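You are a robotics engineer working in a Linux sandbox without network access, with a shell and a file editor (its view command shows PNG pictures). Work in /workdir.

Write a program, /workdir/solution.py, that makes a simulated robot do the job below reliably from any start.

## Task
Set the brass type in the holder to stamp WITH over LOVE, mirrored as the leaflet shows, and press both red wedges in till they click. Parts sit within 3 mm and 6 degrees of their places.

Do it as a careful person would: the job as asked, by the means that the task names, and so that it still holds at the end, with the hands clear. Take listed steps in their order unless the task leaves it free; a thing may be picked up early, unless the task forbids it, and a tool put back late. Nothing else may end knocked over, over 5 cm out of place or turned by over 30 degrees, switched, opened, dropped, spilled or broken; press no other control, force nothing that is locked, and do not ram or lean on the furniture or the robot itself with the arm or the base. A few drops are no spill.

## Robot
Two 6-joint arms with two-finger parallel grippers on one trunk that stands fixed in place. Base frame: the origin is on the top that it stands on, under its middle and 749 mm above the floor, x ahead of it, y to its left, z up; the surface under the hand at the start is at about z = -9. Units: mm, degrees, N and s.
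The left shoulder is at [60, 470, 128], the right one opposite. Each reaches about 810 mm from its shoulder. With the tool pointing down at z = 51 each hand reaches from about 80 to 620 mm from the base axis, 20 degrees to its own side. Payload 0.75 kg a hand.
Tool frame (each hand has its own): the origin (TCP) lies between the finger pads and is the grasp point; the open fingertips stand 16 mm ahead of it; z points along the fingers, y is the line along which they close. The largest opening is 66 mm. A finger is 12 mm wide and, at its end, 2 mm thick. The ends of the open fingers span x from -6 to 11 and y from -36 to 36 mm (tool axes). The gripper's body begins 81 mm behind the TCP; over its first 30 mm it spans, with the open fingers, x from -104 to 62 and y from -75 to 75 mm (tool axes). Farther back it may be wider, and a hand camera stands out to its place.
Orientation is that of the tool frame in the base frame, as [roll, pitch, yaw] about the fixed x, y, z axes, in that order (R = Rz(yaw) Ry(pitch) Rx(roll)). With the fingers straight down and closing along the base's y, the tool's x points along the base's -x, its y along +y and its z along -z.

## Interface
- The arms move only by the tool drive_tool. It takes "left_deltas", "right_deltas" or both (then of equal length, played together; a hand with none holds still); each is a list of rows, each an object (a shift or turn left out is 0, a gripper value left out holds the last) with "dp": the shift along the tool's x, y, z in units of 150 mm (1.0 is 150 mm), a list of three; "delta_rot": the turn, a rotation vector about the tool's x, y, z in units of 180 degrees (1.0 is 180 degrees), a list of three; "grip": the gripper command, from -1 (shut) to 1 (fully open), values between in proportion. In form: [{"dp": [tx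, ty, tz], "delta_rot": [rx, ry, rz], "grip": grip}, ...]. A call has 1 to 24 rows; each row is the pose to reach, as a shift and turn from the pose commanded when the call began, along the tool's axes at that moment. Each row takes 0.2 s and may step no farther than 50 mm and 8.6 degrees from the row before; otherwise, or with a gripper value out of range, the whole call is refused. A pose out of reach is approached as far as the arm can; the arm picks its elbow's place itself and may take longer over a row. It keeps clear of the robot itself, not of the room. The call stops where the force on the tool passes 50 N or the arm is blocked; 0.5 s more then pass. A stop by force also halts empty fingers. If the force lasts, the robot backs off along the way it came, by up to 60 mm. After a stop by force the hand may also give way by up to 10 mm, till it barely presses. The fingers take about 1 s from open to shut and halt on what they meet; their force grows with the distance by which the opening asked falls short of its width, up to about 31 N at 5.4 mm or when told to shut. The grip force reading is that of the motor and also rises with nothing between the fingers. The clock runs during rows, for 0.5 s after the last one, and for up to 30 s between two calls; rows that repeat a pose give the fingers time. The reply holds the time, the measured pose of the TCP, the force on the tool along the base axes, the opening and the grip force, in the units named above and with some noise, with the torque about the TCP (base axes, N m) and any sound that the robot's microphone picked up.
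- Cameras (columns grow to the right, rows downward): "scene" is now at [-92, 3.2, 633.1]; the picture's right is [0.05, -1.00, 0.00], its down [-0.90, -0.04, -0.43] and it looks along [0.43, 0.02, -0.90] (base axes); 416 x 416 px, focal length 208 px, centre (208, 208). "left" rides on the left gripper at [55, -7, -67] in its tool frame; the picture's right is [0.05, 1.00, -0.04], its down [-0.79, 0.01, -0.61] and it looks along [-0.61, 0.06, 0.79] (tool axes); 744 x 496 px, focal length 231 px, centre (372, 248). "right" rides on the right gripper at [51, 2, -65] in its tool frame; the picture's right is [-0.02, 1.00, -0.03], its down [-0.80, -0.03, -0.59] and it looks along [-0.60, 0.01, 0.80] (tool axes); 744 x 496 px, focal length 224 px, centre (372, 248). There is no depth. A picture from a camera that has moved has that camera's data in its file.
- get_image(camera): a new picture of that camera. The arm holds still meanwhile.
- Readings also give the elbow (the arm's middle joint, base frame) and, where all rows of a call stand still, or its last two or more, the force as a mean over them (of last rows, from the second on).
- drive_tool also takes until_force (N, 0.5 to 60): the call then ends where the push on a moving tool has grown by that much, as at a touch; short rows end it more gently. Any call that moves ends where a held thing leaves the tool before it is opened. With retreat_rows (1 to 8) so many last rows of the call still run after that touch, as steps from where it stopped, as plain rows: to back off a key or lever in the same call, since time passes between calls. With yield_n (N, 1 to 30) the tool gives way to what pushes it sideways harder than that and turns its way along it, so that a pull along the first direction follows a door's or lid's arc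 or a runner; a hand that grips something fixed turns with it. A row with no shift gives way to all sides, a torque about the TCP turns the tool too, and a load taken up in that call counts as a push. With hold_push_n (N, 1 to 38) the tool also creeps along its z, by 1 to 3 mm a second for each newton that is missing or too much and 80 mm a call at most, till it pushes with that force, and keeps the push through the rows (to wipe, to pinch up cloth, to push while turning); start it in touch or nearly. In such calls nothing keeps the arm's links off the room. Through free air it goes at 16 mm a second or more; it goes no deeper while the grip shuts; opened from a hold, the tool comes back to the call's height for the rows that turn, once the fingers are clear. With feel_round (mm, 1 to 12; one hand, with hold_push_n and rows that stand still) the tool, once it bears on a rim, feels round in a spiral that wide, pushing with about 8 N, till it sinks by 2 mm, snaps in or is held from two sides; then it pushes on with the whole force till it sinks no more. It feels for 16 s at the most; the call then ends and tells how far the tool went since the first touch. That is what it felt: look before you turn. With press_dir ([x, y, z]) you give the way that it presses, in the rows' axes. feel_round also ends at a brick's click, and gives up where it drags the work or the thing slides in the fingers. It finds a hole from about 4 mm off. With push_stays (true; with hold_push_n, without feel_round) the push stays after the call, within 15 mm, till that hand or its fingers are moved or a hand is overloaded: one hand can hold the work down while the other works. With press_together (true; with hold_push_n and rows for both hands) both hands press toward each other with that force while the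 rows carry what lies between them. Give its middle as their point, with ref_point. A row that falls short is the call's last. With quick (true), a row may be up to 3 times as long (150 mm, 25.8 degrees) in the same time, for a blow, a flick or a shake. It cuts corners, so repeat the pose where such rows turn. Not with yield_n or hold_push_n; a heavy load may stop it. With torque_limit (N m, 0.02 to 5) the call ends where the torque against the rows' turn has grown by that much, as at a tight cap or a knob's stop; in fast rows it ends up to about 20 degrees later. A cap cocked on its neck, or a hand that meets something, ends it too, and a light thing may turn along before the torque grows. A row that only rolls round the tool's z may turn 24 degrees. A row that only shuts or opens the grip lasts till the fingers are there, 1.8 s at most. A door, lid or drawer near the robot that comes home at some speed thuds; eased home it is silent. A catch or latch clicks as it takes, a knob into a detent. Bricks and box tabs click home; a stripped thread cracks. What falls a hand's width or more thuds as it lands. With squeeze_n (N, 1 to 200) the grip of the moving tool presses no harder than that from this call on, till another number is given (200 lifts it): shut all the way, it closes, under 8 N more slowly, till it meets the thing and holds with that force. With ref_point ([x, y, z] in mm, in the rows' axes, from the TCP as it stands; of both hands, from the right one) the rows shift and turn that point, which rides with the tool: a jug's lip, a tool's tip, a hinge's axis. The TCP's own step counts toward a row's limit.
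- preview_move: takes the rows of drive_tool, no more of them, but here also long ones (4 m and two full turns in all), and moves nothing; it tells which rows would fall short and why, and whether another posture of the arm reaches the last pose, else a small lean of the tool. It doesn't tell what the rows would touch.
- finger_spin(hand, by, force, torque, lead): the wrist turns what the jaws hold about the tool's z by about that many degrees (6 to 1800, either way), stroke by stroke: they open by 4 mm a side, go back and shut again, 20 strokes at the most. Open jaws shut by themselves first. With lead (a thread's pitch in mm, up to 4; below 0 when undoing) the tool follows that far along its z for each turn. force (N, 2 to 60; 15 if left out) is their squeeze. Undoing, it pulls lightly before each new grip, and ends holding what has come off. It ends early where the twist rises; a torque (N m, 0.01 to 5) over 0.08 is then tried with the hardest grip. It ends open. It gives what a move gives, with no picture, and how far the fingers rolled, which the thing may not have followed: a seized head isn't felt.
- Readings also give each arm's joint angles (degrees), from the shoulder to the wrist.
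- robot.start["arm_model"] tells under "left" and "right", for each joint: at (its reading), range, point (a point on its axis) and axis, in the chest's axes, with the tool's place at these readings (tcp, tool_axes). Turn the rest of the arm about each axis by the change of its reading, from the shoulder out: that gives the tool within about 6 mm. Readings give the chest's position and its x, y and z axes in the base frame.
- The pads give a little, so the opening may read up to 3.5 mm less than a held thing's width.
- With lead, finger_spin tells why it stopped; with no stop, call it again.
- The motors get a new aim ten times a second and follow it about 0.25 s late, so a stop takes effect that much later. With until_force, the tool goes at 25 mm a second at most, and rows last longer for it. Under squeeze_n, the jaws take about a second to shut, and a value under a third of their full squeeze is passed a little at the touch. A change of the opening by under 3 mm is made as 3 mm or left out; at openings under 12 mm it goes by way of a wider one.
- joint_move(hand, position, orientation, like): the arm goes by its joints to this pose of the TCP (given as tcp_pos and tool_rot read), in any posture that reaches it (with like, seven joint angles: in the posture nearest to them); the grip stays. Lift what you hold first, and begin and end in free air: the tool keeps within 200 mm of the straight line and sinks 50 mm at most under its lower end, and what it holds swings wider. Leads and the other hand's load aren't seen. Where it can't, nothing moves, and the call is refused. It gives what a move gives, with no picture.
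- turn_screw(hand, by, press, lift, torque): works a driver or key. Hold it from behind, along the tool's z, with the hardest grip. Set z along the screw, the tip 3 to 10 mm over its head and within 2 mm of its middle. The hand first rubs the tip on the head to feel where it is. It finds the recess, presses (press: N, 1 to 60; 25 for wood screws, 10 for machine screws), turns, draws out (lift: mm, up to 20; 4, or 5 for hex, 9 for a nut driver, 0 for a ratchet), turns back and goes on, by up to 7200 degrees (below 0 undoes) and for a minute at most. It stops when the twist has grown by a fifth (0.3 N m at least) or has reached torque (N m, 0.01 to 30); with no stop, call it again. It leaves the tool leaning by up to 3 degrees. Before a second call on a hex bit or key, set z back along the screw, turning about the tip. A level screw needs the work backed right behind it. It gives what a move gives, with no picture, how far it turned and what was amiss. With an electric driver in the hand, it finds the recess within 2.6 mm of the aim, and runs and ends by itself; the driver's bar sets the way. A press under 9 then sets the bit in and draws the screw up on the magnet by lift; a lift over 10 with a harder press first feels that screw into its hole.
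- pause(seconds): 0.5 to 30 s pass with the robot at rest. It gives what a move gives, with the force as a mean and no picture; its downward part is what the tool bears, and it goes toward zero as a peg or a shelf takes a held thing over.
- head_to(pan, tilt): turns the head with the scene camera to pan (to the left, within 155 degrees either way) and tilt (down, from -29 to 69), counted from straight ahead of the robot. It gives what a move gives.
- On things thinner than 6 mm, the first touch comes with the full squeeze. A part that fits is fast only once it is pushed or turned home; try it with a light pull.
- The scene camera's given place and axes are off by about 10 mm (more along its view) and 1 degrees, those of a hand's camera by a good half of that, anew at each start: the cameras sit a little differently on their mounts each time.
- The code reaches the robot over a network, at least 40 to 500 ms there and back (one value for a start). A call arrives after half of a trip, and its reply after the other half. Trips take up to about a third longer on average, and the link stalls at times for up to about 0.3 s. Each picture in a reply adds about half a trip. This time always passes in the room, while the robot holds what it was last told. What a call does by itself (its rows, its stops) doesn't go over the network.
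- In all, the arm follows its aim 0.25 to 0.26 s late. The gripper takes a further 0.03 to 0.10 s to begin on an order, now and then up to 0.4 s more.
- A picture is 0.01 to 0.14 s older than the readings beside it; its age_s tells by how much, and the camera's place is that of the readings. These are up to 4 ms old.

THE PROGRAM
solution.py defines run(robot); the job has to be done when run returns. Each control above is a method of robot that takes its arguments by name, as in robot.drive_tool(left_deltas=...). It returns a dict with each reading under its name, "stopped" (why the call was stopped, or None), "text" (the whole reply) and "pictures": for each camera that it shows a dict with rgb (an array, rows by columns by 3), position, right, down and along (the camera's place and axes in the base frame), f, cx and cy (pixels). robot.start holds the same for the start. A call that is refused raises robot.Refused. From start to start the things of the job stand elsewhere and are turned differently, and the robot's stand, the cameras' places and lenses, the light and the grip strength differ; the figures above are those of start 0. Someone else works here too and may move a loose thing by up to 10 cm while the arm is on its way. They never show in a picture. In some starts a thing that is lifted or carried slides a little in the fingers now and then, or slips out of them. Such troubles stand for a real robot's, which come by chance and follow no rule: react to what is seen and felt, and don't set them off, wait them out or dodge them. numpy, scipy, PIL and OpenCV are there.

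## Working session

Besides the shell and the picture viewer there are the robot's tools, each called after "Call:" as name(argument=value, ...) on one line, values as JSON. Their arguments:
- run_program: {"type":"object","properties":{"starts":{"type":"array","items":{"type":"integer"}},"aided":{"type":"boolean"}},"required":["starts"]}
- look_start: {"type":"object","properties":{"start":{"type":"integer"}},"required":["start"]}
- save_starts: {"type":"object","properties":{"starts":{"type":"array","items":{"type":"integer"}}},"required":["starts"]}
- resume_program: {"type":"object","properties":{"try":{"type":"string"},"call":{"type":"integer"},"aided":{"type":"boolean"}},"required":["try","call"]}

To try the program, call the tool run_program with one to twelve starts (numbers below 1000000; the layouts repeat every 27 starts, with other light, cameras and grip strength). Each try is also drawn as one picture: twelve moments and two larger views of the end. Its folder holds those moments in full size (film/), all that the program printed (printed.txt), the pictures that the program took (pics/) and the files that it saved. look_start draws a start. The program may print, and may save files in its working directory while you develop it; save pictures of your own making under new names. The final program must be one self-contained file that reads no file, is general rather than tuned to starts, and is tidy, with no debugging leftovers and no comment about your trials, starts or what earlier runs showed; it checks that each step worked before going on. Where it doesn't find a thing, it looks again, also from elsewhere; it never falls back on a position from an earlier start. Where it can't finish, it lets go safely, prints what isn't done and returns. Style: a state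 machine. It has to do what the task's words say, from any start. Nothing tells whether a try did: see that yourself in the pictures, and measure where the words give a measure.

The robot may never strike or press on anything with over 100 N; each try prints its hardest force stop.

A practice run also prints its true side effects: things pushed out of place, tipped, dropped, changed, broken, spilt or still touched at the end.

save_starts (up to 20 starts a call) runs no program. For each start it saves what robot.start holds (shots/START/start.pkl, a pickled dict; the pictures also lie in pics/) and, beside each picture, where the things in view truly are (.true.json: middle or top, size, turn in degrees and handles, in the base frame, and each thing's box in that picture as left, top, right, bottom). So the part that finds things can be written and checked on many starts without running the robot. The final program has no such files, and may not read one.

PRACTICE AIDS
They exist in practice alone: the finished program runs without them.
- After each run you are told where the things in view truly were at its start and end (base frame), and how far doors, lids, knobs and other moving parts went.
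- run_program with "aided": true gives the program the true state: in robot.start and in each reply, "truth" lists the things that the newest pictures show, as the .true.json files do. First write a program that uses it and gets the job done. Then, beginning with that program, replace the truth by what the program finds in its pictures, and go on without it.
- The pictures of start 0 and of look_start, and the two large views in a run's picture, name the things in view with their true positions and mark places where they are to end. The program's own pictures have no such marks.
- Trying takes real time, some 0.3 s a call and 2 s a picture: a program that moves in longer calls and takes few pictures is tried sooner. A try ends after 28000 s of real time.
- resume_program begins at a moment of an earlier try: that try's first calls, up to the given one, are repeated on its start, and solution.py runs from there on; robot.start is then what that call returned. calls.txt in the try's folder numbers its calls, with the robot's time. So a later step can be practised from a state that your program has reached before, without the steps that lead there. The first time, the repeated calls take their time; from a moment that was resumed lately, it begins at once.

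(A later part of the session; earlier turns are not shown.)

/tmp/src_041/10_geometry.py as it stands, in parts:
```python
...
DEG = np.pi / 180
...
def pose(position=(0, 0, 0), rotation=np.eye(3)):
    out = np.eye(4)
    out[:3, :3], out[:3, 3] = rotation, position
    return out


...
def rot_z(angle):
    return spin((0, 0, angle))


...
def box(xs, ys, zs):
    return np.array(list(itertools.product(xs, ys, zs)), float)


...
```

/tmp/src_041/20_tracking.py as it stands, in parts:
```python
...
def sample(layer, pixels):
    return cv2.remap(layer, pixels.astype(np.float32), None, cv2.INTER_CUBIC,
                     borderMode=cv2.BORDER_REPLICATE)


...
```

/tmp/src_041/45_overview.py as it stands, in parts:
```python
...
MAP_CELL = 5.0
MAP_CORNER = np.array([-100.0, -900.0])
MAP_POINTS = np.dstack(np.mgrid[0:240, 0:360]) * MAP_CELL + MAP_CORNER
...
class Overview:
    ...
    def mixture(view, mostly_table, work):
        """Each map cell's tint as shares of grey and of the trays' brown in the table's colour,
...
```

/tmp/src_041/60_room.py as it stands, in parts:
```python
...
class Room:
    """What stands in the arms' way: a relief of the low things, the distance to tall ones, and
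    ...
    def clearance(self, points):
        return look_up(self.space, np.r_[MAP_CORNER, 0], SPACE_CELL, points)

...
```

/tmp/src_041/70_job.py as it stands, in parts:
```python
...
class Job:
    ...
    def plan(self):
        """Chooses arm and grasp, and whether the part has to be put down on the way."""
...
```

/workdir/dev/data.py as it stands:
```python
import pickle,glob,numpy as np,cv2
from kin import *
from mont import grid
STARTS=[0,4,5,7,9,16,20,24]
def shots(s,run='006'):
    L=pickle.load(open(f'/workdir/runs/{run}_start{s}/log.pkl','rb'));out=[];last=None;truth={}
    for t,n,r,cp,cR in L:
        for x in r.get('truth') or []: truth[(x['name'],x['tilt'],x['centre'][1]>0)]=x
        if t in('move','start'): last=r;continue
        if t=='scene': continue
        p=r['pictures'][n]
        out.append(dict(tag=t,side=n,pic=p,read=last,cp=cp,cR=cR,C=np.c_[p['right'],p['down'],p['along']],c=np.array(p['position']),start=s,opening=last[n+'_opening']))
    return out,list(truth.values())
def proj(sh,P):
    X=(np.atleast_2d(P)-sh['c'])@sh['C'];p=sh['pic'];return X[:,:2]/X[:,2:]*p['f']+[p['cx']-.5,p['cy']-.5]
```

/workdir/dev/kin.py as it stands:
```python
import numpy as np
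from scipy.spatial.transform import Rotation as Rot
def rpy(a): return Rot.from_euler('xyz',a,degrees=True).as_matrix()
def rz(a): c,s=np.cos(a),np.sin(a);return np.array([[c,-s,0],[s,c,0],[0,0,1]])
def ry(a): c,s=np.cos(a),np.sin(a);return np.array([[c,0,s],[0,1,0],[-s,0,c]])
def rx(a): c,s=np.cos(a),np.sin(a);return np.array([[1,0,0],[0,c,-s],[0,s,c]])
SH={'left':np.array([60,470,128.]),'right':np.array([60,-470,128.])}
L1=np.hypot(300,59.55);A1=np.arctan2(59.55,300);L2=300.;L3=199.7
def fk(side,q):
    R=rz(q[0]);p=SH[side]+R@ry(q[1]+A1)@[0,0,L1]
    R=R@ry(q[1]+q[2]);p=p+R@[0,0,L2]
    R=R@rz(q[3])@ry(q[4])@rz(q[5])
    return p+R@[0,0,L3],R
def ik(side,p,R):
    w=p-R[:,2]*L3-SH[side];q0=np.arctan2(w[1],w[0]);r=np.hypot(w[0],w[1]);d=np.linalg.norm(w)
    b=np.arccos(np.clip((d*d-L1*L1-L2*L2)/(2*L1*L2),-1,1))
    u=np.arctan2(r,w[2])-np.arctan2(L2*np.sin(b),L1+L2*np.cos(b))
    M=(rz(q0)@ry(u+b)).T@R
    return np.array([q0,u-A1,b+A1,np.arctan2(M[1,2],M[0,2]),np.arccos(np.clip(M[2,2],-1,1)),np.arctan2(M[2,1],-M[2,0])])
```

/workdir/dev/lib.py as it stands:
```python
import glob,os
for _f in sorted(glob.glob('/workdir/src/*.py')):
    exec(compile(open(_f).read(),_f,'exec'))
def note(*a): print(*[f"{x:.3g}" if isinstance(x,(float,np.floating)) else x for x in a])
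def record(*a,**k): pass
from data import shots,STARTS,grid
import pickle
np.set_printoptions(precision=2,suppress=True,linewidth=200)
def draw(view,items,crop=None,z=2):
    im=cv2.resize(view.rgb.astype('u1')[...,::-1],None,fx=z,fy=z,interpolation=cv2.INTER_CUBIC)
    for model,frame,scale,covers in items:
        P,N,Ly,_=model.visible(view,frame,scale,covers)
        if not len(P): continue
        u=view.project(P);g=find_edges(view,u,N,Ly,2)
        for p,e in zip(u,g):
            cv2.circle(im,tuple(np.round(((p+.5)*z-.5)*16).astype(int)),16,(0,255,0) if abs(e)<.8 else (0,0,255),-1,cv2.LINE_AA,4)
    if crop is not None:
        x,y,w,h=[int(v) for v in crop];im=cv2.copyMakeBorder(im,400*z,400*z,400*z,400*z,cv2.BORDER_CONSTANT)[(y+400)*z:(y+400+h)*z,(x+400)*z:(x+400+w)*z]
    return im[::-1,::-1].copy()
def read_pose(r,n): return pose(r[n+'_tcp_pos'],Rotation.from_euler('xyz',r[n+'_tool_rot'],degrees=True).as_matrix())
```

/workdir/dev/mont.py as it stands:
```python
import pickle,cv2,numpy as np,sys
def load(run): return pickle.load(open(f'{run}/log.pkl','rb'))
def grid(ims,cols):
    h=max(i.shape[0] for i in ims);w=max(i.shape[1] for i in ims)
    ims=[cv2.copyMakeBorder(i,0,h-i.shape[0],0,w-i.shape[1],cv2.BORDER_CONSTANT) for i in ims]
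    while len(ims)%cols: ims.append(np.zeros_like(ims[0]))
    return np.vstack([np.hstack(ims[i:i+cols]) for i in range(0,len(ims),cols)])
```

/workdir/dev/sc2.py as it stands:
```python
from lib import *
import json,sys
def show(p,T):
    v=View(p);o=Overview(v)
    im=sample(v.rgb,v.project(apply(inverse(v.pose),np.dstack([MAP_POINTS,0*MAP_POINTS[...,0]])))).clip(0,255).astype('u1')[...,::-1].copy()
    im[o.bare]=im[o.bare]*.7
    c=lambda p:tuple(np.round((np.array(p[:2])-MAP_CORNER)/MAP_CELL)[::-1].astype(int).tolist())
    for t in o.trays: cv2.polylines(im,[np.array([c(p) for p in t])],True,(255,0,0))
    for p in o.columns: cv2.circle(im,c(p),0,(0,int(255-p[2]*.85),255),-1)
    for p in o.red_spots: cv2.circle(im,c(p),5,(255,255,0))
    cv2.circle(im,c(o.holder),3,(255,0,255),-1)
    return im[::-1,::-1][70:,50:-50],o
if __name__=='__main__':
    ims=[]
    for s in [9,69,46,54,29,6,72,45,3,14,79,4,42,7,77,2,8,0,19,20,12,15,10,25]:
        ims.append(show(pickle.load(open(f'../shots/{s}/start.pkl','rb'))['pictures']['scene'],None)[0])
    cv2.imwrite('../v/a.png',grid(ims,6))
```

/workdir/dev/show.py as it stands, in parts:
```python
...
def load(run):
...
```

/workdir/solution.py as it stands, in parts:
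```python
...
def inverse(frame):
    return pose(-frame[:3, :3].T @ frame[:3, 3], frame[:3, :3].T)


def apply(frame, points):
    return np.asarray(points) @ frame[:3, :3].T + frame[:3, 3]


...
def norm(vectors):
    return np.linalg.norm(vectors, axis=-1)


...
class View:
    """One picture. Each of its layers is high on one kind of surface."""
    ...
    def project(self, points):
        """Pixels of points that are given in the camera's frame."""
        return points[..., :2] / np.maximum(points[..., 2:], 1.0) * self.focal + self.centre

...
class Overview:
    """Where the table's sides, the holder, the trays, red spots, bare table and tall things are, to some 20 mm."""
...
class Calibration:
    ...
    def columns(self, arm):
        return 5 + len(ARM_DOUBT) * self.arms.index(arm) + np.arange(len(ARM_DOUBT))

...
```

```bash
cd /workdir && for d in runs/041_start*; do echo "== $d"; cat $d/printed.txt; done; ls runs/041_start216; ls runs/041_start216/pics | head -30; sed -n 1,30p runs/041_start216/calls.txt | cut -c1-220; cat dev/replay.py | head -60; cat dev/show.py
```

```text
== runs/041_start209
== runs/041_start210
== runs/041_start211
== runs/041_start212
== runs/041_start213
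== runs/041_start214
== runs/041_start215
== runs/041_start216
== runs/041_start217
calls.txt
film
film.png
pics
printed.txt
solution.py
000_left.json
000_left.png
000_right.json
000_right.png
000_scene.json
000_scene.png
007_scene.json
007_scene.png
010_left.json
010_left.png
013_left.json
013_left.png
015_left.json
015_left.png
018_left.json
018_left.png
023_right.json
023_right.png
026_right.json
026_right.png
028_right.json
028_right.png
032_right.json
032_right.png
035_right.json
035_right.png
039_right.json
039_right.png
044_left.json
044_left.png
1 0.8 s joint_move
2 3.4 s drive_tool
3 4.2 s joint_move
4 7.4 s drive_tool
5 8.5 s head_to
6 8.6 s get_image
7 13.6 s drive_tool
8 13.7 s get_image
9 21.6 s drive_tool
10 21.7 s get_image
11 26.1 s drive_tool
12 26.2 s get_image
13 31.6 s drive_tool
14 31.7 s get_image
15 35.9 s drive_tool
16 39.7 s drive_tool
17 44.3 s drive_tool
18 44.4 s get_image
19 51.1 s drive_tool
20 51.2 s get_image
21 53.6 s drive_tool
22 53.6 s get_image
23 57.1 s drive_tool
24 60.1 s drive_tool
25 60.2 s get_image
26 63.8 s drive_tool
27 63.9 s get_image
28 68.6 s drive_tool
29 72.4 s drive_tool
30 72.5 s get_image
# replays a recorded run through the present solution.py (dev build); writes to /tmp/replay
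import sys,pickle,glob,os,cv2,runpy,json,numpy as np
run=f'/workdir/runs/{sys.argv[1]}'
L=[m for m in pickle.load(open(run+'/log.pkl','rb')) if m['kind'] in('call','start')]
pics=[f for f in sorted(glob.glob(run+'/pics/*.png'),key=lambda f:int(os.path.basename(f).split('_')[0])) if not os.path.basename(f).startswith('000')]
class R:
    class Refused(Exception): pass
    start=L.pop(0)['reply'] if L[0]['kind']=='start' else pickle.load(open(f"/workdir/shots/{sys.argv[1].split('start')[1]}/start.pkl",'rb'))
    def __getattr__(s,n):
        def f(**kw):
            m=L.pop(0)
            assert m['name']==n,(m['call'],m['name'],n)
            r=m['reply']
            for c,p in (r.get('pictures') or {}).items(): p['rgb']=cv2.imread(pics[m['pic']-1])[...,::-1]
            return r
        return f
os.makedirs('/tmp/replay',exist_ok=True);os.chdir('/tmp/replay')
if os.path.islink('pics'): os.remove('pics')
os.symlink(run+'/pics','pics')
runpy.run_path('/workdir/solution.py')['run'](R())
from lib import *
import sys
def load(run):
    run=run if run.startswith('/') else f'/workdir/runs/{run}'
    L=pickle.load(open(run+'/log.pkl','rb'))
    pics=[f for f in sorted(glob.glob(run+'/pics/*.png'),key=lambda f:int(os.path.basename(f).split('_')[0])) if not os.path.basename(f).startswith('000')]
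    meta={m['pic']:list(m['reply']['pictures'].values())[0] for m in L if m['kind']=='call' and m['reply'].get('pictures')}
    def view(n,fit=None):
        v=View(dict(meta[n],rgb=cv2.imread(pics[n-1])[...,::-1]))
        if fit: v.pose=fit['pose'];v.covers=unpack(fit['fingers'])
        return v
    return L,view
def unpack(c): return [Solid(*s) for s in c]
def tile(v,f,frame=None,half=70,z=2,text=''):
    fr=inverse(v.pose)@(f['frame'] if frame is None else frame);u=v.project(apply(fr,UP*12))
    im=draw(v,[(part_model(f['name']),fr,f['scale'],unpack(f['covers']))],(u[0]-half,u[1]-half,2*half,2*half),z)
    cv2.putText(im,f"p{f['pic']} {f['name']} {f['score']:.2f} {text}",(2,12),0,.45,(255,255,0));return im
if __name__=='__main__':
    L,view=load(sys.argv[1]);ims=[]
    for a in sys.argv[2:]:
        if a[0]=='f':
            im=cv2.resize(view(int(a[1:])).rgb.astype('u1')[::-1,::-1,::-1],None,fx=.6,fy=.6,interpolation=cv2.INTER_AREA);cv2.putText(im,a,(2,12),0,.45,(255,255,0));ims.append(im);continue
        fs=[m for m in L if m['kind']=='fit' and m['pic']==int(a)]
        ims.append(tile(view(int(a),fs[-1]),fs[-1]))
    cv2.imwrite('/tmp/m.png',grid(ims,min(len(ims),3 if any(a[0]=='f' for a in sys.argv[2:]) else 4)))
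```

View /workdir/runs/041_start216/film.png

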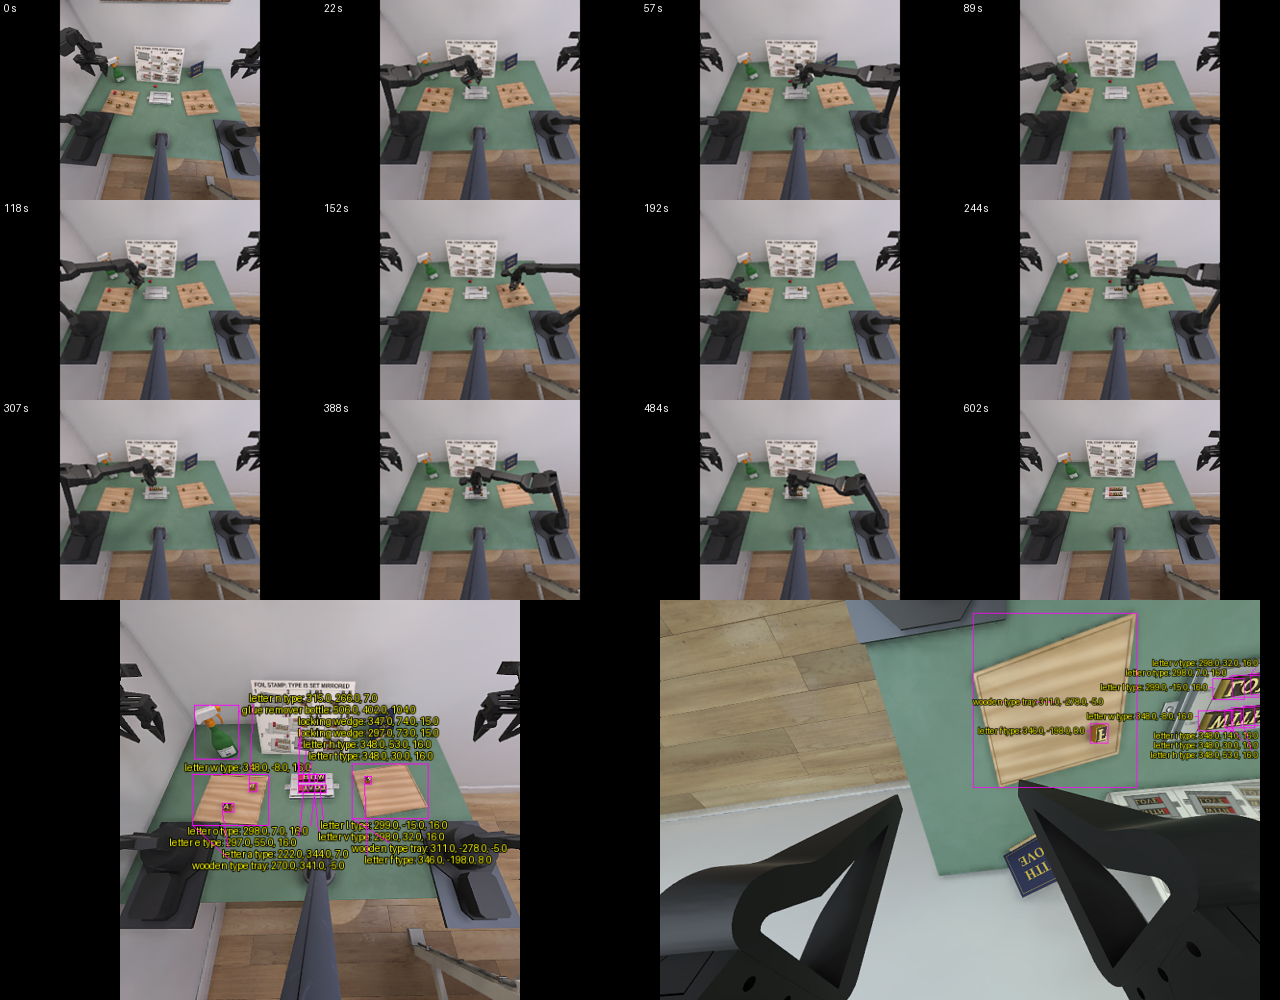

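```bash
cd /workdir && ls dev shots | head -150 | tr '\n' ' '; cat dev/lib.py | head -40; cat > /tmp/ov216.py <<'E'
import sys,json,cv2,numpy as np,runpy,glob
S=runpy.run_path('/workdir/solution.py');globals().update({k:v for k,v in S.items() if not k.startswith('__')})
run='/workdir/runs/'+sys.argv[1]
f=sorted(glob.glob(run+'/pics/*_scene.png'))[1]
m=json.load(open(f[:-3]+'json'));print(m.keys())
m['rgb']=cv2.imread(f)[...,::-1]
v=View(m);o=Overview(v)
im=cv2.resize(cv2.imread(f),None,fx=2.5,fy=2.5,interpolation=cv2.INTER_CUBIC)
im2=im.copy()
for c in o.columns:
    a,b=v.project(apply(inverse(v.pose),np.array([[c[0],c[1],0],c])))*2.5
    cv2.circle(im2,tuple(int(x) for x in a),1,(0,0,255),-1);cv2.circle(im2,tuple(int(x) for x in b),1,(255,0,0),-1)
near=o.columns[norm(o.columns[:,:2]-(502,401))<130]
print(len(near),near.min(0) if len(near) else '',near.max(0) if len(near) else '')
cv2.imwrite('/tmp/m.png',np.vstack([im[150:650],im2[150:650]]))
E
python3 /tmp/ov216.py 041_start216
```

```text
dev: base0.py cams_bptl.pkl cams_n.pkl cams_pt.pkl data.py det1.py devtail.py dims.py drops.py e1.py e2.py e3.py ed.py ex1.py ex2.py ex3.py fit_fingers.py fit_holder.py fit_holder2.py fit_holder3.py fit_kin.py fit_kin2.py fit_parts.py fr1.py fr2.py fr3.py fx1.py fx2.py fx3.py fx4.py fx5.py fx6.py g1.py g2.py g3.py glyph1.py glyph2.py glyph3.py glyphavg.pkl guard.pkl guard2.py h1.py h2.py h3.py h4.py hchk.py hfit.pkl hinit.pkl intr.py kin.pkl kin.py lag0.py lib.py mem.py mont.py mounts.pkl mounts.py moved.py o1.txt o2.txt old.py old_solution_collect.py p1.py p2.py p3.py pfit.pkl r1.py r2.py r3.py recall.pkl refine.py refit.py rel.py rel2.py rel3.py replay.py s1.py sc1.py sc2.py sc3.py sc4.py sc5.py scene0.py show.py surpr.py t1.py t2.py t3.py unused.py verdict.py w1.py w2.py wedge1.py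 wedge2.py x_around.py x_drop.py x_dump.py x_guard.py x_path.py x_press.py x_rel.py x_rel2.py x_resume.py x_stress.py  shots: 0 1 10 11 12 13 14 15 16 17 18 19 2 20 21 22 23 24 25 26 27 28 29 3 30 31 32 33 34 35 36 37 38 39 4 40 41 42 43 44 45 46 47 import glob,os
for _f in sorted(glob.glob('/workdir/src/*.py')):
    exec(compile(open(_f).read(),_f,'exec'))
def note(*a): print(*[f"{x:.3g}" if isinstance(x,(float,np.floating)) else x for x in a])
def record(*a,**k): pass
from data import shots,STARTS,grid
import pickle
np.set_printoptions(precision=2,suppress=True,linewidth=200)
def draw(view,items,crop=None,z=2):
    im=cv2.resize(view.rgb.astype('u1')[...,::-1],None,fx=z,fy=z,interpolation=cv2.INTER_CUBIC)
    for model,frame,scale,covers in items:
        P,N,Ly,_=model.visible(view,frame,scale,covers)
        if not len(P): continue
        u=view.project(P);g=find_edges(view,u,N,Ly,2)
        for p,e in zip(u,g):
            cv2.circle(im,tuple(np.round(((p+.5)*z-.5)*16).astype(int)),16,(0,255,0) if abs(e)<.8 else (0,0,255),-1,cv2.LINE_AA,4)
    if crop is not None:
        x,y,w,h=[int(v) for v in crop];im=cv2.copyMakeBorder(im,400*z,400*z,400*z,400*z,cv2.BORDER_CONSTANT)[(y+400)*z:(y+400+h)*z,(x+400)*z:(x+400+w)*z]
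    return im[::-1,::-1].copy()
def read_pose(r,n): return pose(r[n+'_tcp_pos'],Rotation.from_euler('xyz',r[n+'_tool_rot'],degrees=True).as_matrix())
dict_keys(['position', 'right', 'down', 'along', 'f', 'cx', 'cy', 'age_s'])
40 [451.99367539 370.49040215  65.21052632] [602.10099447 494.82494018 231.09266409]
```

View /tmp/m.png

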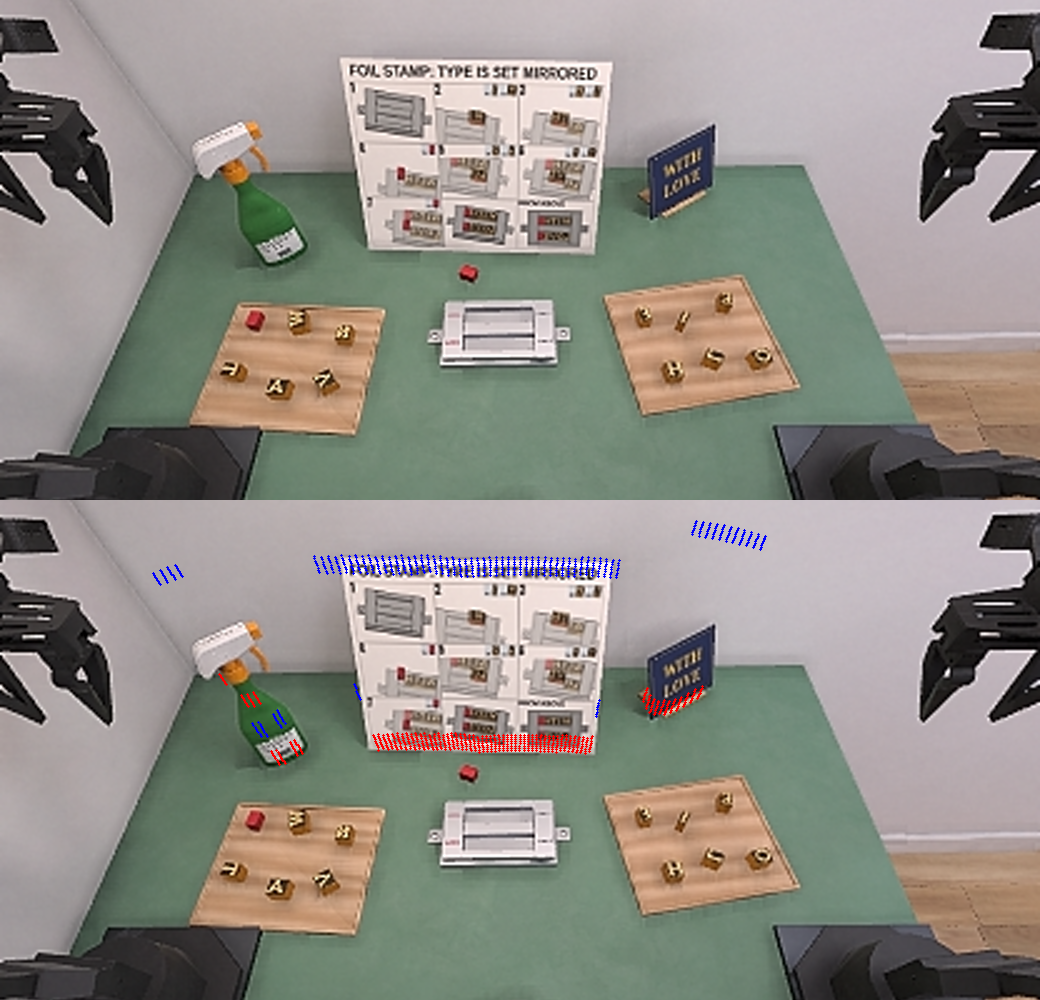

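```bash
cd /workdir && cat dev/sc5.py | head -60; cat dev/data.py; ls src; ls runs | wc -l; ls shots | wc -l; ls shots/3 shots/3/pics; python3 -c "
import json;print(json.dumps(json.load(open('/workdir/shots/3/pics/000_scene.true.json')))[:1800])"
```

```text
from sc2 import *
def scene(path):
    p=json.load(open(path.replace('.png','.json')));p['rgb']=cv2.imread(path)[...,::-1];return p
if __name__=='__main__':
    print(Overview(View(scene('/workdir/runs/012_start0/pics/389_scene.png'))).holder)
    H={};ims=[]
    for s in range(80):
        T=json.load(open(f'../shots/{s}/pics/000_scene.true.json'))['things'];p=scene(f'../shots/{s}/pics/000_scene.png');v=View(p);o=Overview(v)
        H.setdefault(s%27,[]).append(o.holder)
        x,y=MAP_POINTS[...,0],np.abs(MAP_POINTS[...,1]);g,b,l=o.mixture(v,(x>50)&(x<200)&(y<300),(x>50)&(x<520)&(y<400))
        for t in T:
            c=np.array(t['centre'][:2])
            if 'wedge' in t['name'] and min([norm(k-c) for k in o.red_spots]+[999])>50:
                near=norm(MAP_POINTS-c)<40;i=np.argmax((g+b)[near]);print(s,t['tilt'],c,g[near][i].round(2),b[near][i].round(2),len(o.red_spots))
    print('spread',{k:int(np.ptp(np.array(v),axis=0).max()) for k,v in H.items()})
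import pickle,glob,numpy as np,cv2
from kin import *
from mont import grid
STARTS=[0,4,5,7,9,16,20,24]
def shots(s,run='006'):
    L=pickle.load(open(f'/workdir/runs/{run}_start{s}/log.pkl','rb'));out=[];last=None;truth={}
    for t,n,r,cp,cR in L:
        for x in r.get('truth') or []: truth[(x['name'],x['tilt'],x['centre'][1]>0)]=x
        if t in('move','start'): last=r;continue
        if t=='scene': continue
        p=r['pictures'][n]
        out.append(dict(tag=t,side=n,pic=p,read=last,cp=cp,cR=cR,C=np.c_[p['right'],p['down'],p['along']],c=np.array(p['position']),start=s,opening=last[n+'_opening']))
    return out,list(truth.values())
def proj(sh,P):
    X=(np.atleast_2d(P)-sh['c'])@sh['C'];p=sh['pic'];return X[:,:2]/X[:,2:]*p['f']+[p['cx']-.5,p['cy']-.5]
00_head.py
10_geometry.py
15_kinematics.py
20_tracking.py
30_models.py
40_detection.py
42_examine.py
45_overview.py
50_arm.py
55_calibration.py
60_room.py
65_planning.py
70_job.py
148
80
shots/3:
pics
start.pkl

shots/3/pics:
000_left.json
000_left.png
000_left.true.json
000_right.json
000_right.png
000_right.true.json
000_scene.json
000_scene.png
000_scene.true.json
{"time_s": 0.0, "things": [{"name": "letter w type", "centre": [386.0, 286.0, 9.0], "size": [30.0, 25.0, 24.0], "yaw": -5.0, "tilt": 0, "foot_top_z": [-2.0, 21.0], "box": [131, 153, 140, 162]}, {"name": "letter i type", "centre": [332.0, -321.0, 9.0], "size": [12.0, 25.0, 24.0], "yaw": -134.0, "tilt": 0, "foot_top_z": [-2.0, 21.0]}, {"name": "letter t type", "centre": [337.0, 368.0, 9.0], "size": [20.0, 25.0, 24.0], "yaw": 93.0, "tilt": 0, "foot_top_z": [-2.0, 21.0], "box": [111, 164, 119, 172]}, {"name": "letter h type", "centre": [311.0, -222.0, 9.0], "size": [23.0, 25.0, 24.0], "yaw": 6.0, "tilt": 0, "foot_top_z": [-2.0, 21.0], "box": [252, 163, 260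, 171]}, {"name": "letter l type", "centre": [397.0, 383.0, 9.0], "size": [19.0, 25.0, 24.0], "yaw": 36.0, "tilt": 0, "foot_top_z": [-2.0, 21.0], "box": [109, 152, 119, 160]}, {"name": "letter o type", "centre": [291.0, 251.0, 9.0], "size": [23.0, 25.0, 24.0], "yaw": 98.0, "tilt": 0, "foot_top_z": [-2.0, 21.0], "box": [138, 172, 146, 180]}, {"name": "letter v type", "centre": [228.0, -336.0, 9.0], "size": [26.0, 25.0, 24.0], "yaw": -102.0, "tilt": 0, "foot_top_z": [-2.0, 21.0], "box": [283, 179, 292, 188]}, {"name": "letter e type", "centre": [236.0, -276.0, 9.0], "size": [18.0, 25.0, 24.0], "yaw": -7.0, "tilt": 0, "foot_top_z": [-2.0, 21.0], "box": [268, 179, 276, 185]}, {"name": "locking wedge", "centre": [214.0, 92.0, 1.0], "size": [16.0, 25.0, 22.0], "yaw": 98.0, "tilt": 90, "foot_top_z": [-7.0, 9.0], "box": [177, 188, 184, 196]}, {"name": "locking wedge", "centre": [287.0, -393.0, 9.0], "size": [16.0, 25.0, 22.0], "yaw": 49.0, "tilt": 0, "foot_top_z": [-2.0, 19.0], "box": [294, 166, 303, 174]}, {"name": "letter a type", "centre": [309.0, 309.0, 9.0], "size": [26.0, 24.0, 23.0], "yaw": -96.0, "tilt": 0, "foot_top_z": [
```

```bash
cd /workdir && ls runs/041_start216/film && cat > /tmp/f.py <<'E'
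import cv2,glob,numpy as np,os
fs=sorted(glob.glob('/workdir/runs/041_start216/film/*.png'))
ims=[]
for f in fs:
    im=cv2.imread(f)
    if im.shape[0]!=416: continue
    c=cv2.resize(im[95:215,60:160],None,fx=2,fy=2,interpolation=cv2.INTER_CUBIC);cv2.putText(c,os.path.basename(f),(2,12),0,.45,(0,0,255));ims.append(c)
while len(ims)%6: ims.append(ims[0]*0)
cv2.imwrite('/tmp/m.png',np.vstack([np.hstack(ims[i:i+6]) for i in range(0,len(ims),6)]))
E
python3 /tmp/f.py
```

```text
00_0s.png
01_22s.png
02_57s.png
03_89s.png
04_118s.png
05_152s.png
06_192s.png
07_244s.png
08_307s.png
09_388s.png
10_484s.png
11_602s.pngTraceback (most recent call last):
  File "/tmp/f.py", line 9, in <module>
    cv2.imwrite('/tmp/m.png',np.vstack([np.hstack(ims[i:i+6]) for i in range(0,len(ims),6)]))
                             ~~~~~~~~~^^^^^^^^^^^^^^^^^^^^^^^^^^^^^^^^^^^^^^^^^^^^^^^^^^^^^^
    return _nx.concatenate(arrs, 0, dtype=dtype, casting=casting)
           ~~~~~~~~~~~~~~~^^^^^^^^^^^^^^^^^^^^^^^^^^^^^^^^^^^^^^^
ValueError: need at least one array to concatenate
```

View /tmp/m.png

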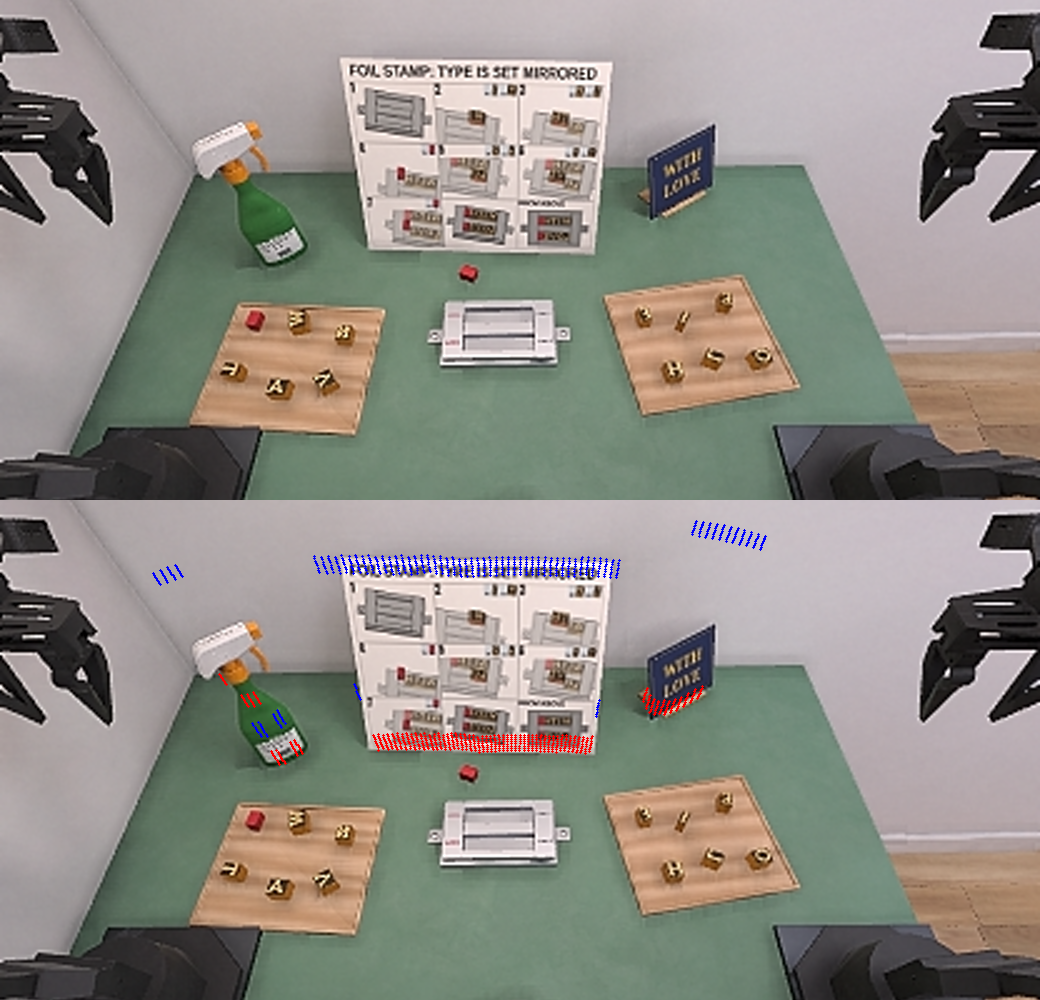

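```bash
cd /workdir && cat > /tmp/f.py <<'E'
import cv2,glob,numpy as np,os
fs=sorted(glob.glob('/workdir/runs/041_start216/film/*.png'))
ims=[]
for f in fs:
    im=cv2.imread(f);k=im.shape[0]/200
    c=cv2.resize(im[int(45*k):int(95*k),int(30*k):int(80*k)],(200,200),interpolation=cv2.INTER_CUBIC);cv2.putText(c,os.path.basename(f),(2,12),0,.45,(0,0,255));ims.append(c)
print(im.shape)
cv2.imwrite('/tmp/m.png',np.vstack([np.hstack(ims[i:i+6]) for i in range(0,len(ims),6)]))
E
python3 /tmp/f.py; python3 - <<'E'
import json,glob,numpy as np,os
# camera places of the left hand near the bottle
for f in sorted(glob.glob('/workdir/runs/041_start216/pics/*_left.json')):
    m=json.load(open(f));p=np.array(m['position'])
    if np.hypot(p[0]-502,p[1]-401)<230: print(os.path.basename(f),p.round(),np.round(m['along'],2))
names={}
for s in range(80):
    for c in('scene','left','right'):
        for t in json.load(open(f'/workdir/shots/{s}/pics/000_{c}.true.json'))['things']:
            if 'letter' not in t['name'] and 'wedge' not in t['name']: names.setdefault(t['name'],{})[s,tuple(t['centre'])]=t
for n,d in names.items():
    C=np.array([t['centre'] for t in d.values()]);Z=np.array([t['size'] for t in d.values()])
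    print(n,len(d),'x',C[:,0].min(),C[:,0].max(),'|y|',abs(C[:,1]).min(),abs(C[:,1]).max(),'size',Z.min(0),Z.max(0))
E
```

```text
(400, 640, 3)
047_left.json [301. 372. 181.] [-0.31 -0.51 -0.8 ]
052_left.json [356. 364. 133.] [-0.35 -0.48 -0.81]
056_left.json [294. 321. 120.] [ 0.6   0.25 -0.76]
058_left.json [295. 323. 103.] [ 0.6   0.24 -0.77]
060_left.json [295. 324.  88.] [ 0.6   0.24 -0.77]
064_left.json [294. 324. 117.] [ 0.6   0.24 -0.77]
171_left.json [310. 408. 133.] [ 0.59  0.09 -0.8 ]
173_left.json [335. 458. 120.] [ 0.07 -0.67 -0.74]
175_left.json [335. 455. 103.] [ 0.07 -0.66 -0.75]
177_left.json [335. 457.  86.] [ 0.07 -0.66 -0.75]
180_left.json [335. 456. 116.] [ 0.07 -0.66 -0.75]
glue remover bottle 24 x 442.0 616.0 |y| 292.0 544.0 size [ 99.  52. 225.] [ 99.  52. 225.]
wooden type tray 142 x 90.0 409.0 |y| 177.0 393.0 size [234. 186.   8.] [270. 217.  10.]
type setting leaflet 57 x 482.0 626.0 |y| 4.0 134.0 size [389. 178. 246.] [448. 206. 283.]
framed proof 18 x 435.0 637.0 |y| 210.0 402.0 size [138.  65.  94.] [157.  74. 107.]
glue bottle 24 x 150.0 464.0 |y| 154.0 560.0 size [ 52.  52. 173.] [ 52.  52. 173.]
```

View /tmp/m.png

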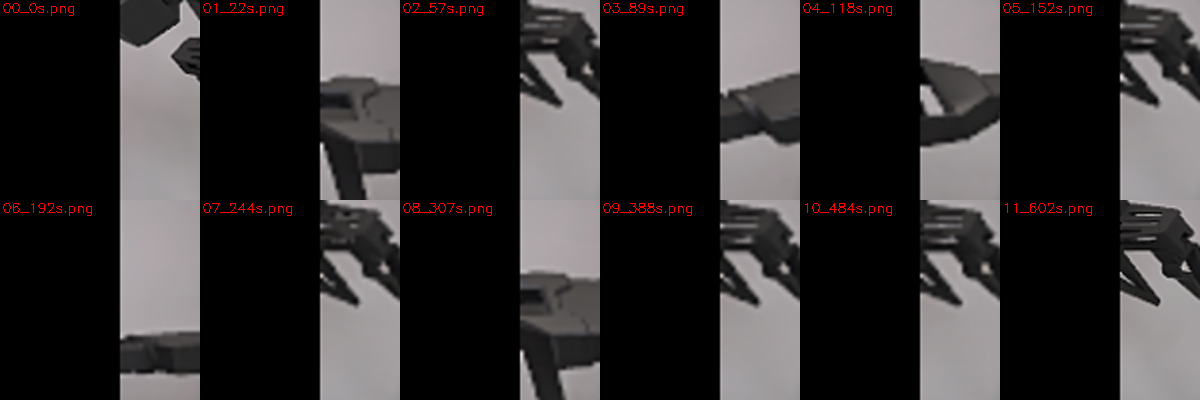

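```bash
cd /workdir && sed -i 's/im\[int(45\*k):int(95\*k),int(30\*k):int(80\*k)\]/im[95:175,180:260]/' /tmp/f.py && python3 /tmp/f.py && python3 - <<'E'
import cv2,glob,numpy as np
fs=sorted(glob.glob('/workdir/runs/041_start216/film/*.png'))
I=[cv2.GaussianBlur(cv2.imread(f).astype('f4'),(0,0),1)[100:125,188:225] for f in fs]
for f,i in zip(fs,I): print(f[-12:],abs(i-I[2]).mean().round(1),abs(i-I[-1]).mean().round(1))
E
```

```text
(400, 640, 3)
lm/00_0s.png 50.7 50.3
m/01_22s.png 2.9 6.2
m/02_57s.png 0.0 6.7
m/03_89s.png 1.1 6.6
/04_118s.png 8.9 9.0
/05_152s.png 0.4 6.8
/06_192s.png 0.8 6.8
/07_244s.png 0.5 7.0
/08_307s.png 7.9 4.9
/09_388s.png 6.7 4.6
/10_484s.png 6.7 4.6
/11_602s.png 6.7 0.0
```

View /tmp/m.png

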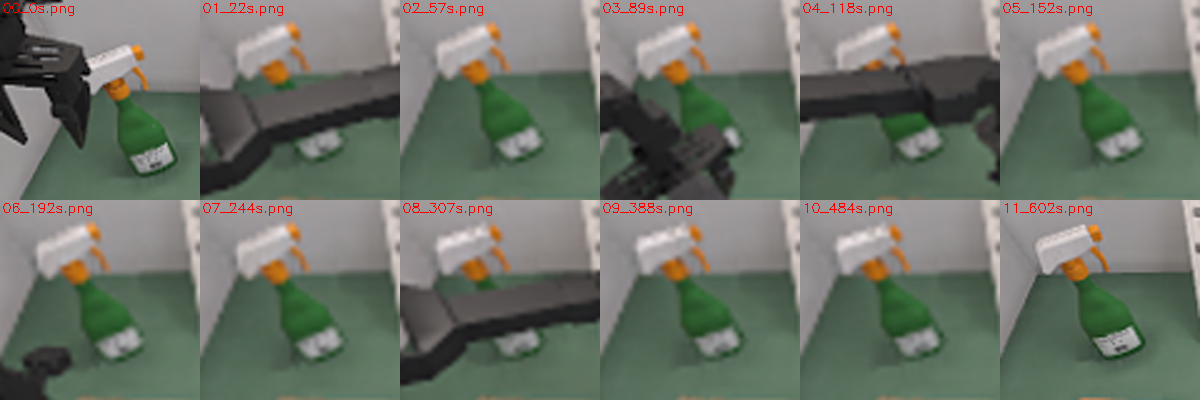

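```bash
cd /workdir/dev && cat > ob1.py <<'E'
from lib import *
import json,sys
def scene(path):
    p=json.load(open(path.replace('.png','.json')));p['rgb']=cv2.imread(path)[...,::-1];return p
def things(s):
    out={}
    for c in('scene','left','right'):
        for t in json.load(open(f'/workdir/shots/{s}/pics/000_{c}.true.json'))['things']: out[t['name'],tuple(t['centre'])]=t
    return list(out.values())
def ring(rx,ry,z,n=8): a=np.arange(n)*2*np.pi/n;return np.c_[rx*np.cos(a),ry*np.sin(a),np.full(n,z)]
def surface(t):
    n=t['name'];sx,sy,sz=np.array(t['size'])/2
    if n=='glue remover bottle': P=np.r_[ring(40,26,-100),ring(40,26,-40),ring(16,16,40),ring(48,12,95)]
    elif n=='glue bottle': P=np.r_[ring(26,26,-70),ring(26,26,20),ring(4,4,84)]
    elif n=='framed proof': P=box((-sx,0,sx),(-8,8),(-sz+10,sz))
    else: return None
    return apply(pose(t['centre'],rot_z(t['yaw']*DEG)),P)
def shift_of(o,T):
    tr=[np.array(t['centre'][:2]) for t in T if 'tray' in t['name']]
    d=[min((c-k.mean(0) for k in o.trays),key=norm) for c in tr if o.trays];d=[x for x in d if norm(x)<40]
    return np.mean(d,0) if d else np.zeros(2)
SH=sorted(int(x) for x in os.listdir('/workdir/shots'))
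if __name__=='__main__':
    R=[]
    for s in SH:
        T=things(s);v=View(scene(f'/workdir/shots/{s}/pics/000_scene.png'));o=Overview(v);room=Room(o,shift_of(o,T))
        for t in T:
            P=surface(t)
            if P is not None:
                near=P[norm(P[:,:2]-v.pose[:2,3])<=norm(np.array(t['centre'][:2])-v.pose[:2,3])+5]
                R.append((room.clearance(near).max(),s,t['name'],t['centre'][:2]))
    for n in('glue remover bottle','glue bottle','framed proof'):
        print(n,' '.join(f"{s}:{c:.0f}" for c,s,m,p in sorted(R,reverse=True) if m==n))
E
python3 ob1.py
cat > ob2.py <<'E'
from ob1 import *
ims=[]
for a in sys.argv[1:]:
    f=sorted(glob.glob(f'/workdir/runs/{a}/pics/*_scene.png'))[1] if 'start' in a else f'/workdir/shots/{a}/pics/000_scene.png'
    v=View(scene(f));x,y=MAP_POINTS[...,0],np.abs(MAP_POINTS[...,1]);g,b,l=Overview.mixture(v,(x>50)&(x<200)&(y<300),(x>50)&(x<520)&(y<400))
    ground=np.dstack([MAP_POINTS,np.zeros(MAP_POINTS.shape[:2])]);plan=sample(v.rgb,v.project(apply(inverse(v.pose),ground))).clip(0,255).astype('u1')[...,::-1]
    cm=lambda z:cv2.applyColorMap(np.clip(128+z*128,0,255).astype('u1'),cv2.COLORMAP_JET)
    ims.append(np.hstack([k[::-1,::-1][20:200,20:340] for k in (plan,cm(g),cm(b),cm(l))]))
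cv2.imwrite('/tmp/m.png',np.vstack(ims))
E
python3 ob2.py 041_start216 041_start209 041_start211 041_start213 041_start215 041_start217
```

```text
glue remover bottle 40:270 67:220 14:146 41:145 54:45 0:45 64:42 13:36 75:32 27:32 16:32 10:32 73:30 70:28 43:28 59:22 51:22 37:22 32:22 29:20 5:14 68:10 19:10 2:10
glue bottle 69:32 72:30 35:28 72:22 62:22 18:22 45:20 10:20 66:14 60:14 45:14 41:14 18:14 68:10 68:10 64:10 42:10 39:10 37:10 33:10 15:10 14:10 12:10 6:10
framed proof 32:28 5:28 35:22 10:22 62:20 50:20 27:20 13:20 11:20 76:14 43:14 37:14 16:14 64:10 41:10 40:10 31:10 14:10
```

View /tmp/m.png

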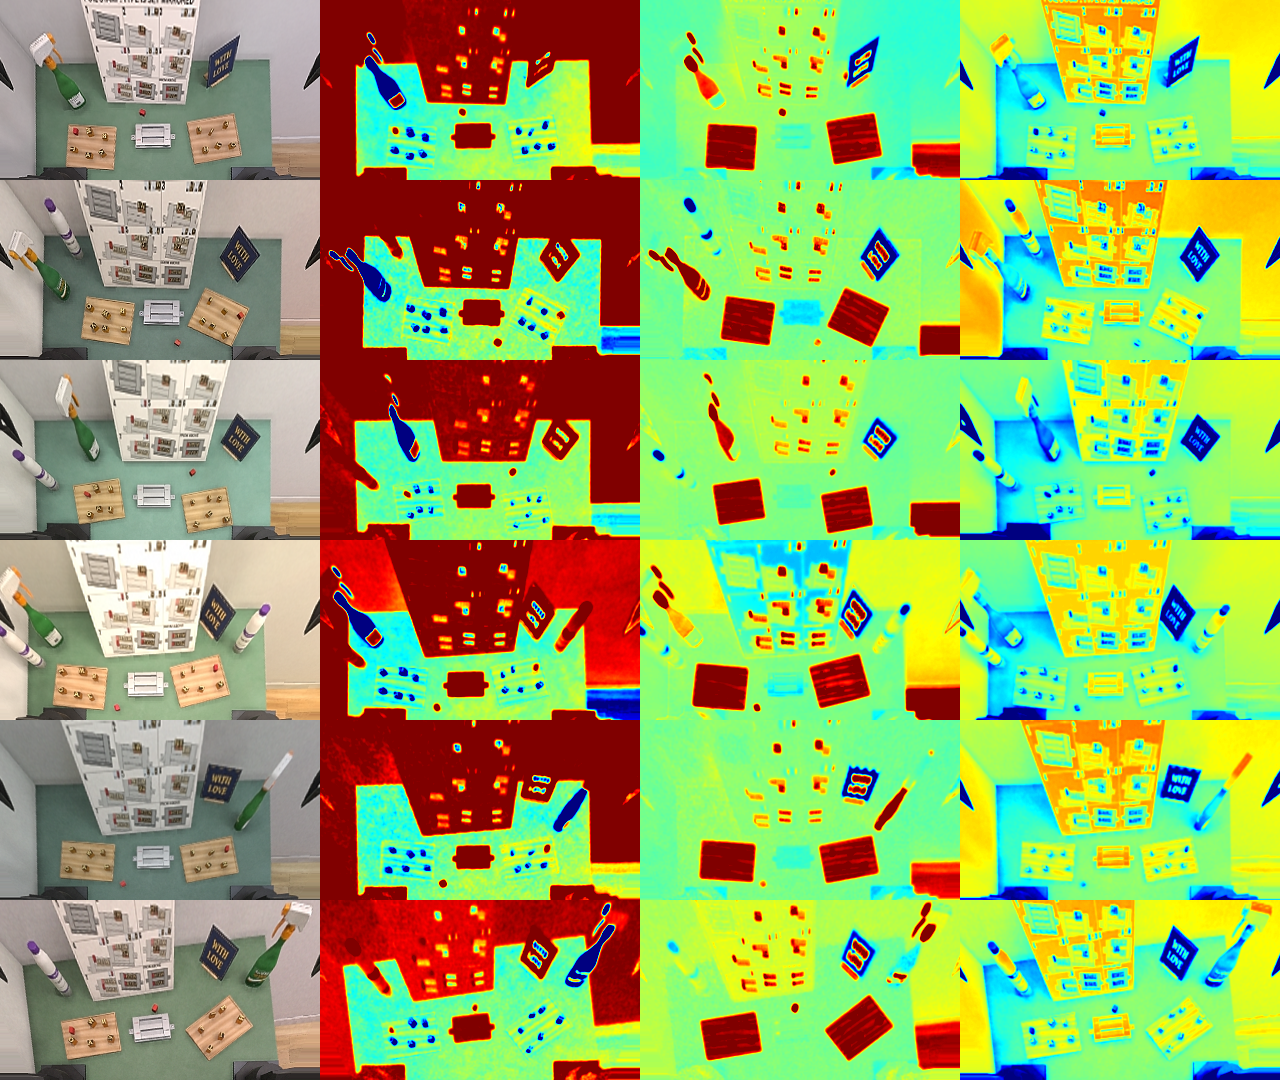

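```bash
cd /workdir/dev && cat > ob3.py <<'E'
from ob1 import *
def picture(a): return sorted(glob.glob(f'/workdir/runs/{a}/pics/*_scene.png'))[1] if 'start' in a else f'/workdir/shots/{a}/pics/000_scene.png'
def tile(a,z=1.3):
    v=View(scene(picture(a)));o=Overview(v)
    ground=np.dstack([MAP_POINTS,np.zeros(MAP_POINTS.shape[:2])]);plan=sample(v.rgb,v.project(apply(inverse(v.pose),ground))).clip(0,255).astype('u1')[...,::-1].copy()
    px=lambda p:tuple(np.round((np.asarray(p)[:2]-MAP_CORNER)/MAP_CELL).astype(int)[::-1].tolist())
    for c in o.columns[np.argsort(o.columns[:,2])]: plan[px(c)[::-1]]=(0,0,255) if c[2]>200 else (255,0,255) if c[2]>140 else (255,255,0)
    for t in o.trays: cv2.polylines(plan,[np.array([px(k) for k in t])],True,(255,0,0))
    cv2.circle(plan,px(o.holder),3,(0,255,255),-1)
    for r in o.red_spots: cv2.circle(plan,px(r),5,(255,255,255))
    if 'start' not in a:
        for t in things(a):
            if surface(t) is not None: cv2.circle(plan,px(t['centre']),2,(0,255,0),-1)
    im=cv2.resize(plan[::-1,::-1][40:215,20:340],None,fx=z,fy=z,interpolation=cv2.INTER_CUBIC if z>1 else cv2.INTER_AREA);cv2.putText(im,a,(2,12),0,.45,(0,0,0));return im
if __name__=='__main__':
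    n=len(sys.argv)-1
    cv2.imwrite('/tmp/m.png',grid([tile(a,1.3 if n<=12 else 1) for a in sys.argv[1:]],3 if n<=12 else 4))
E
python3 ob3.py 40 67 14 41 54 0 64 13 69
```

```text
(no output)
```

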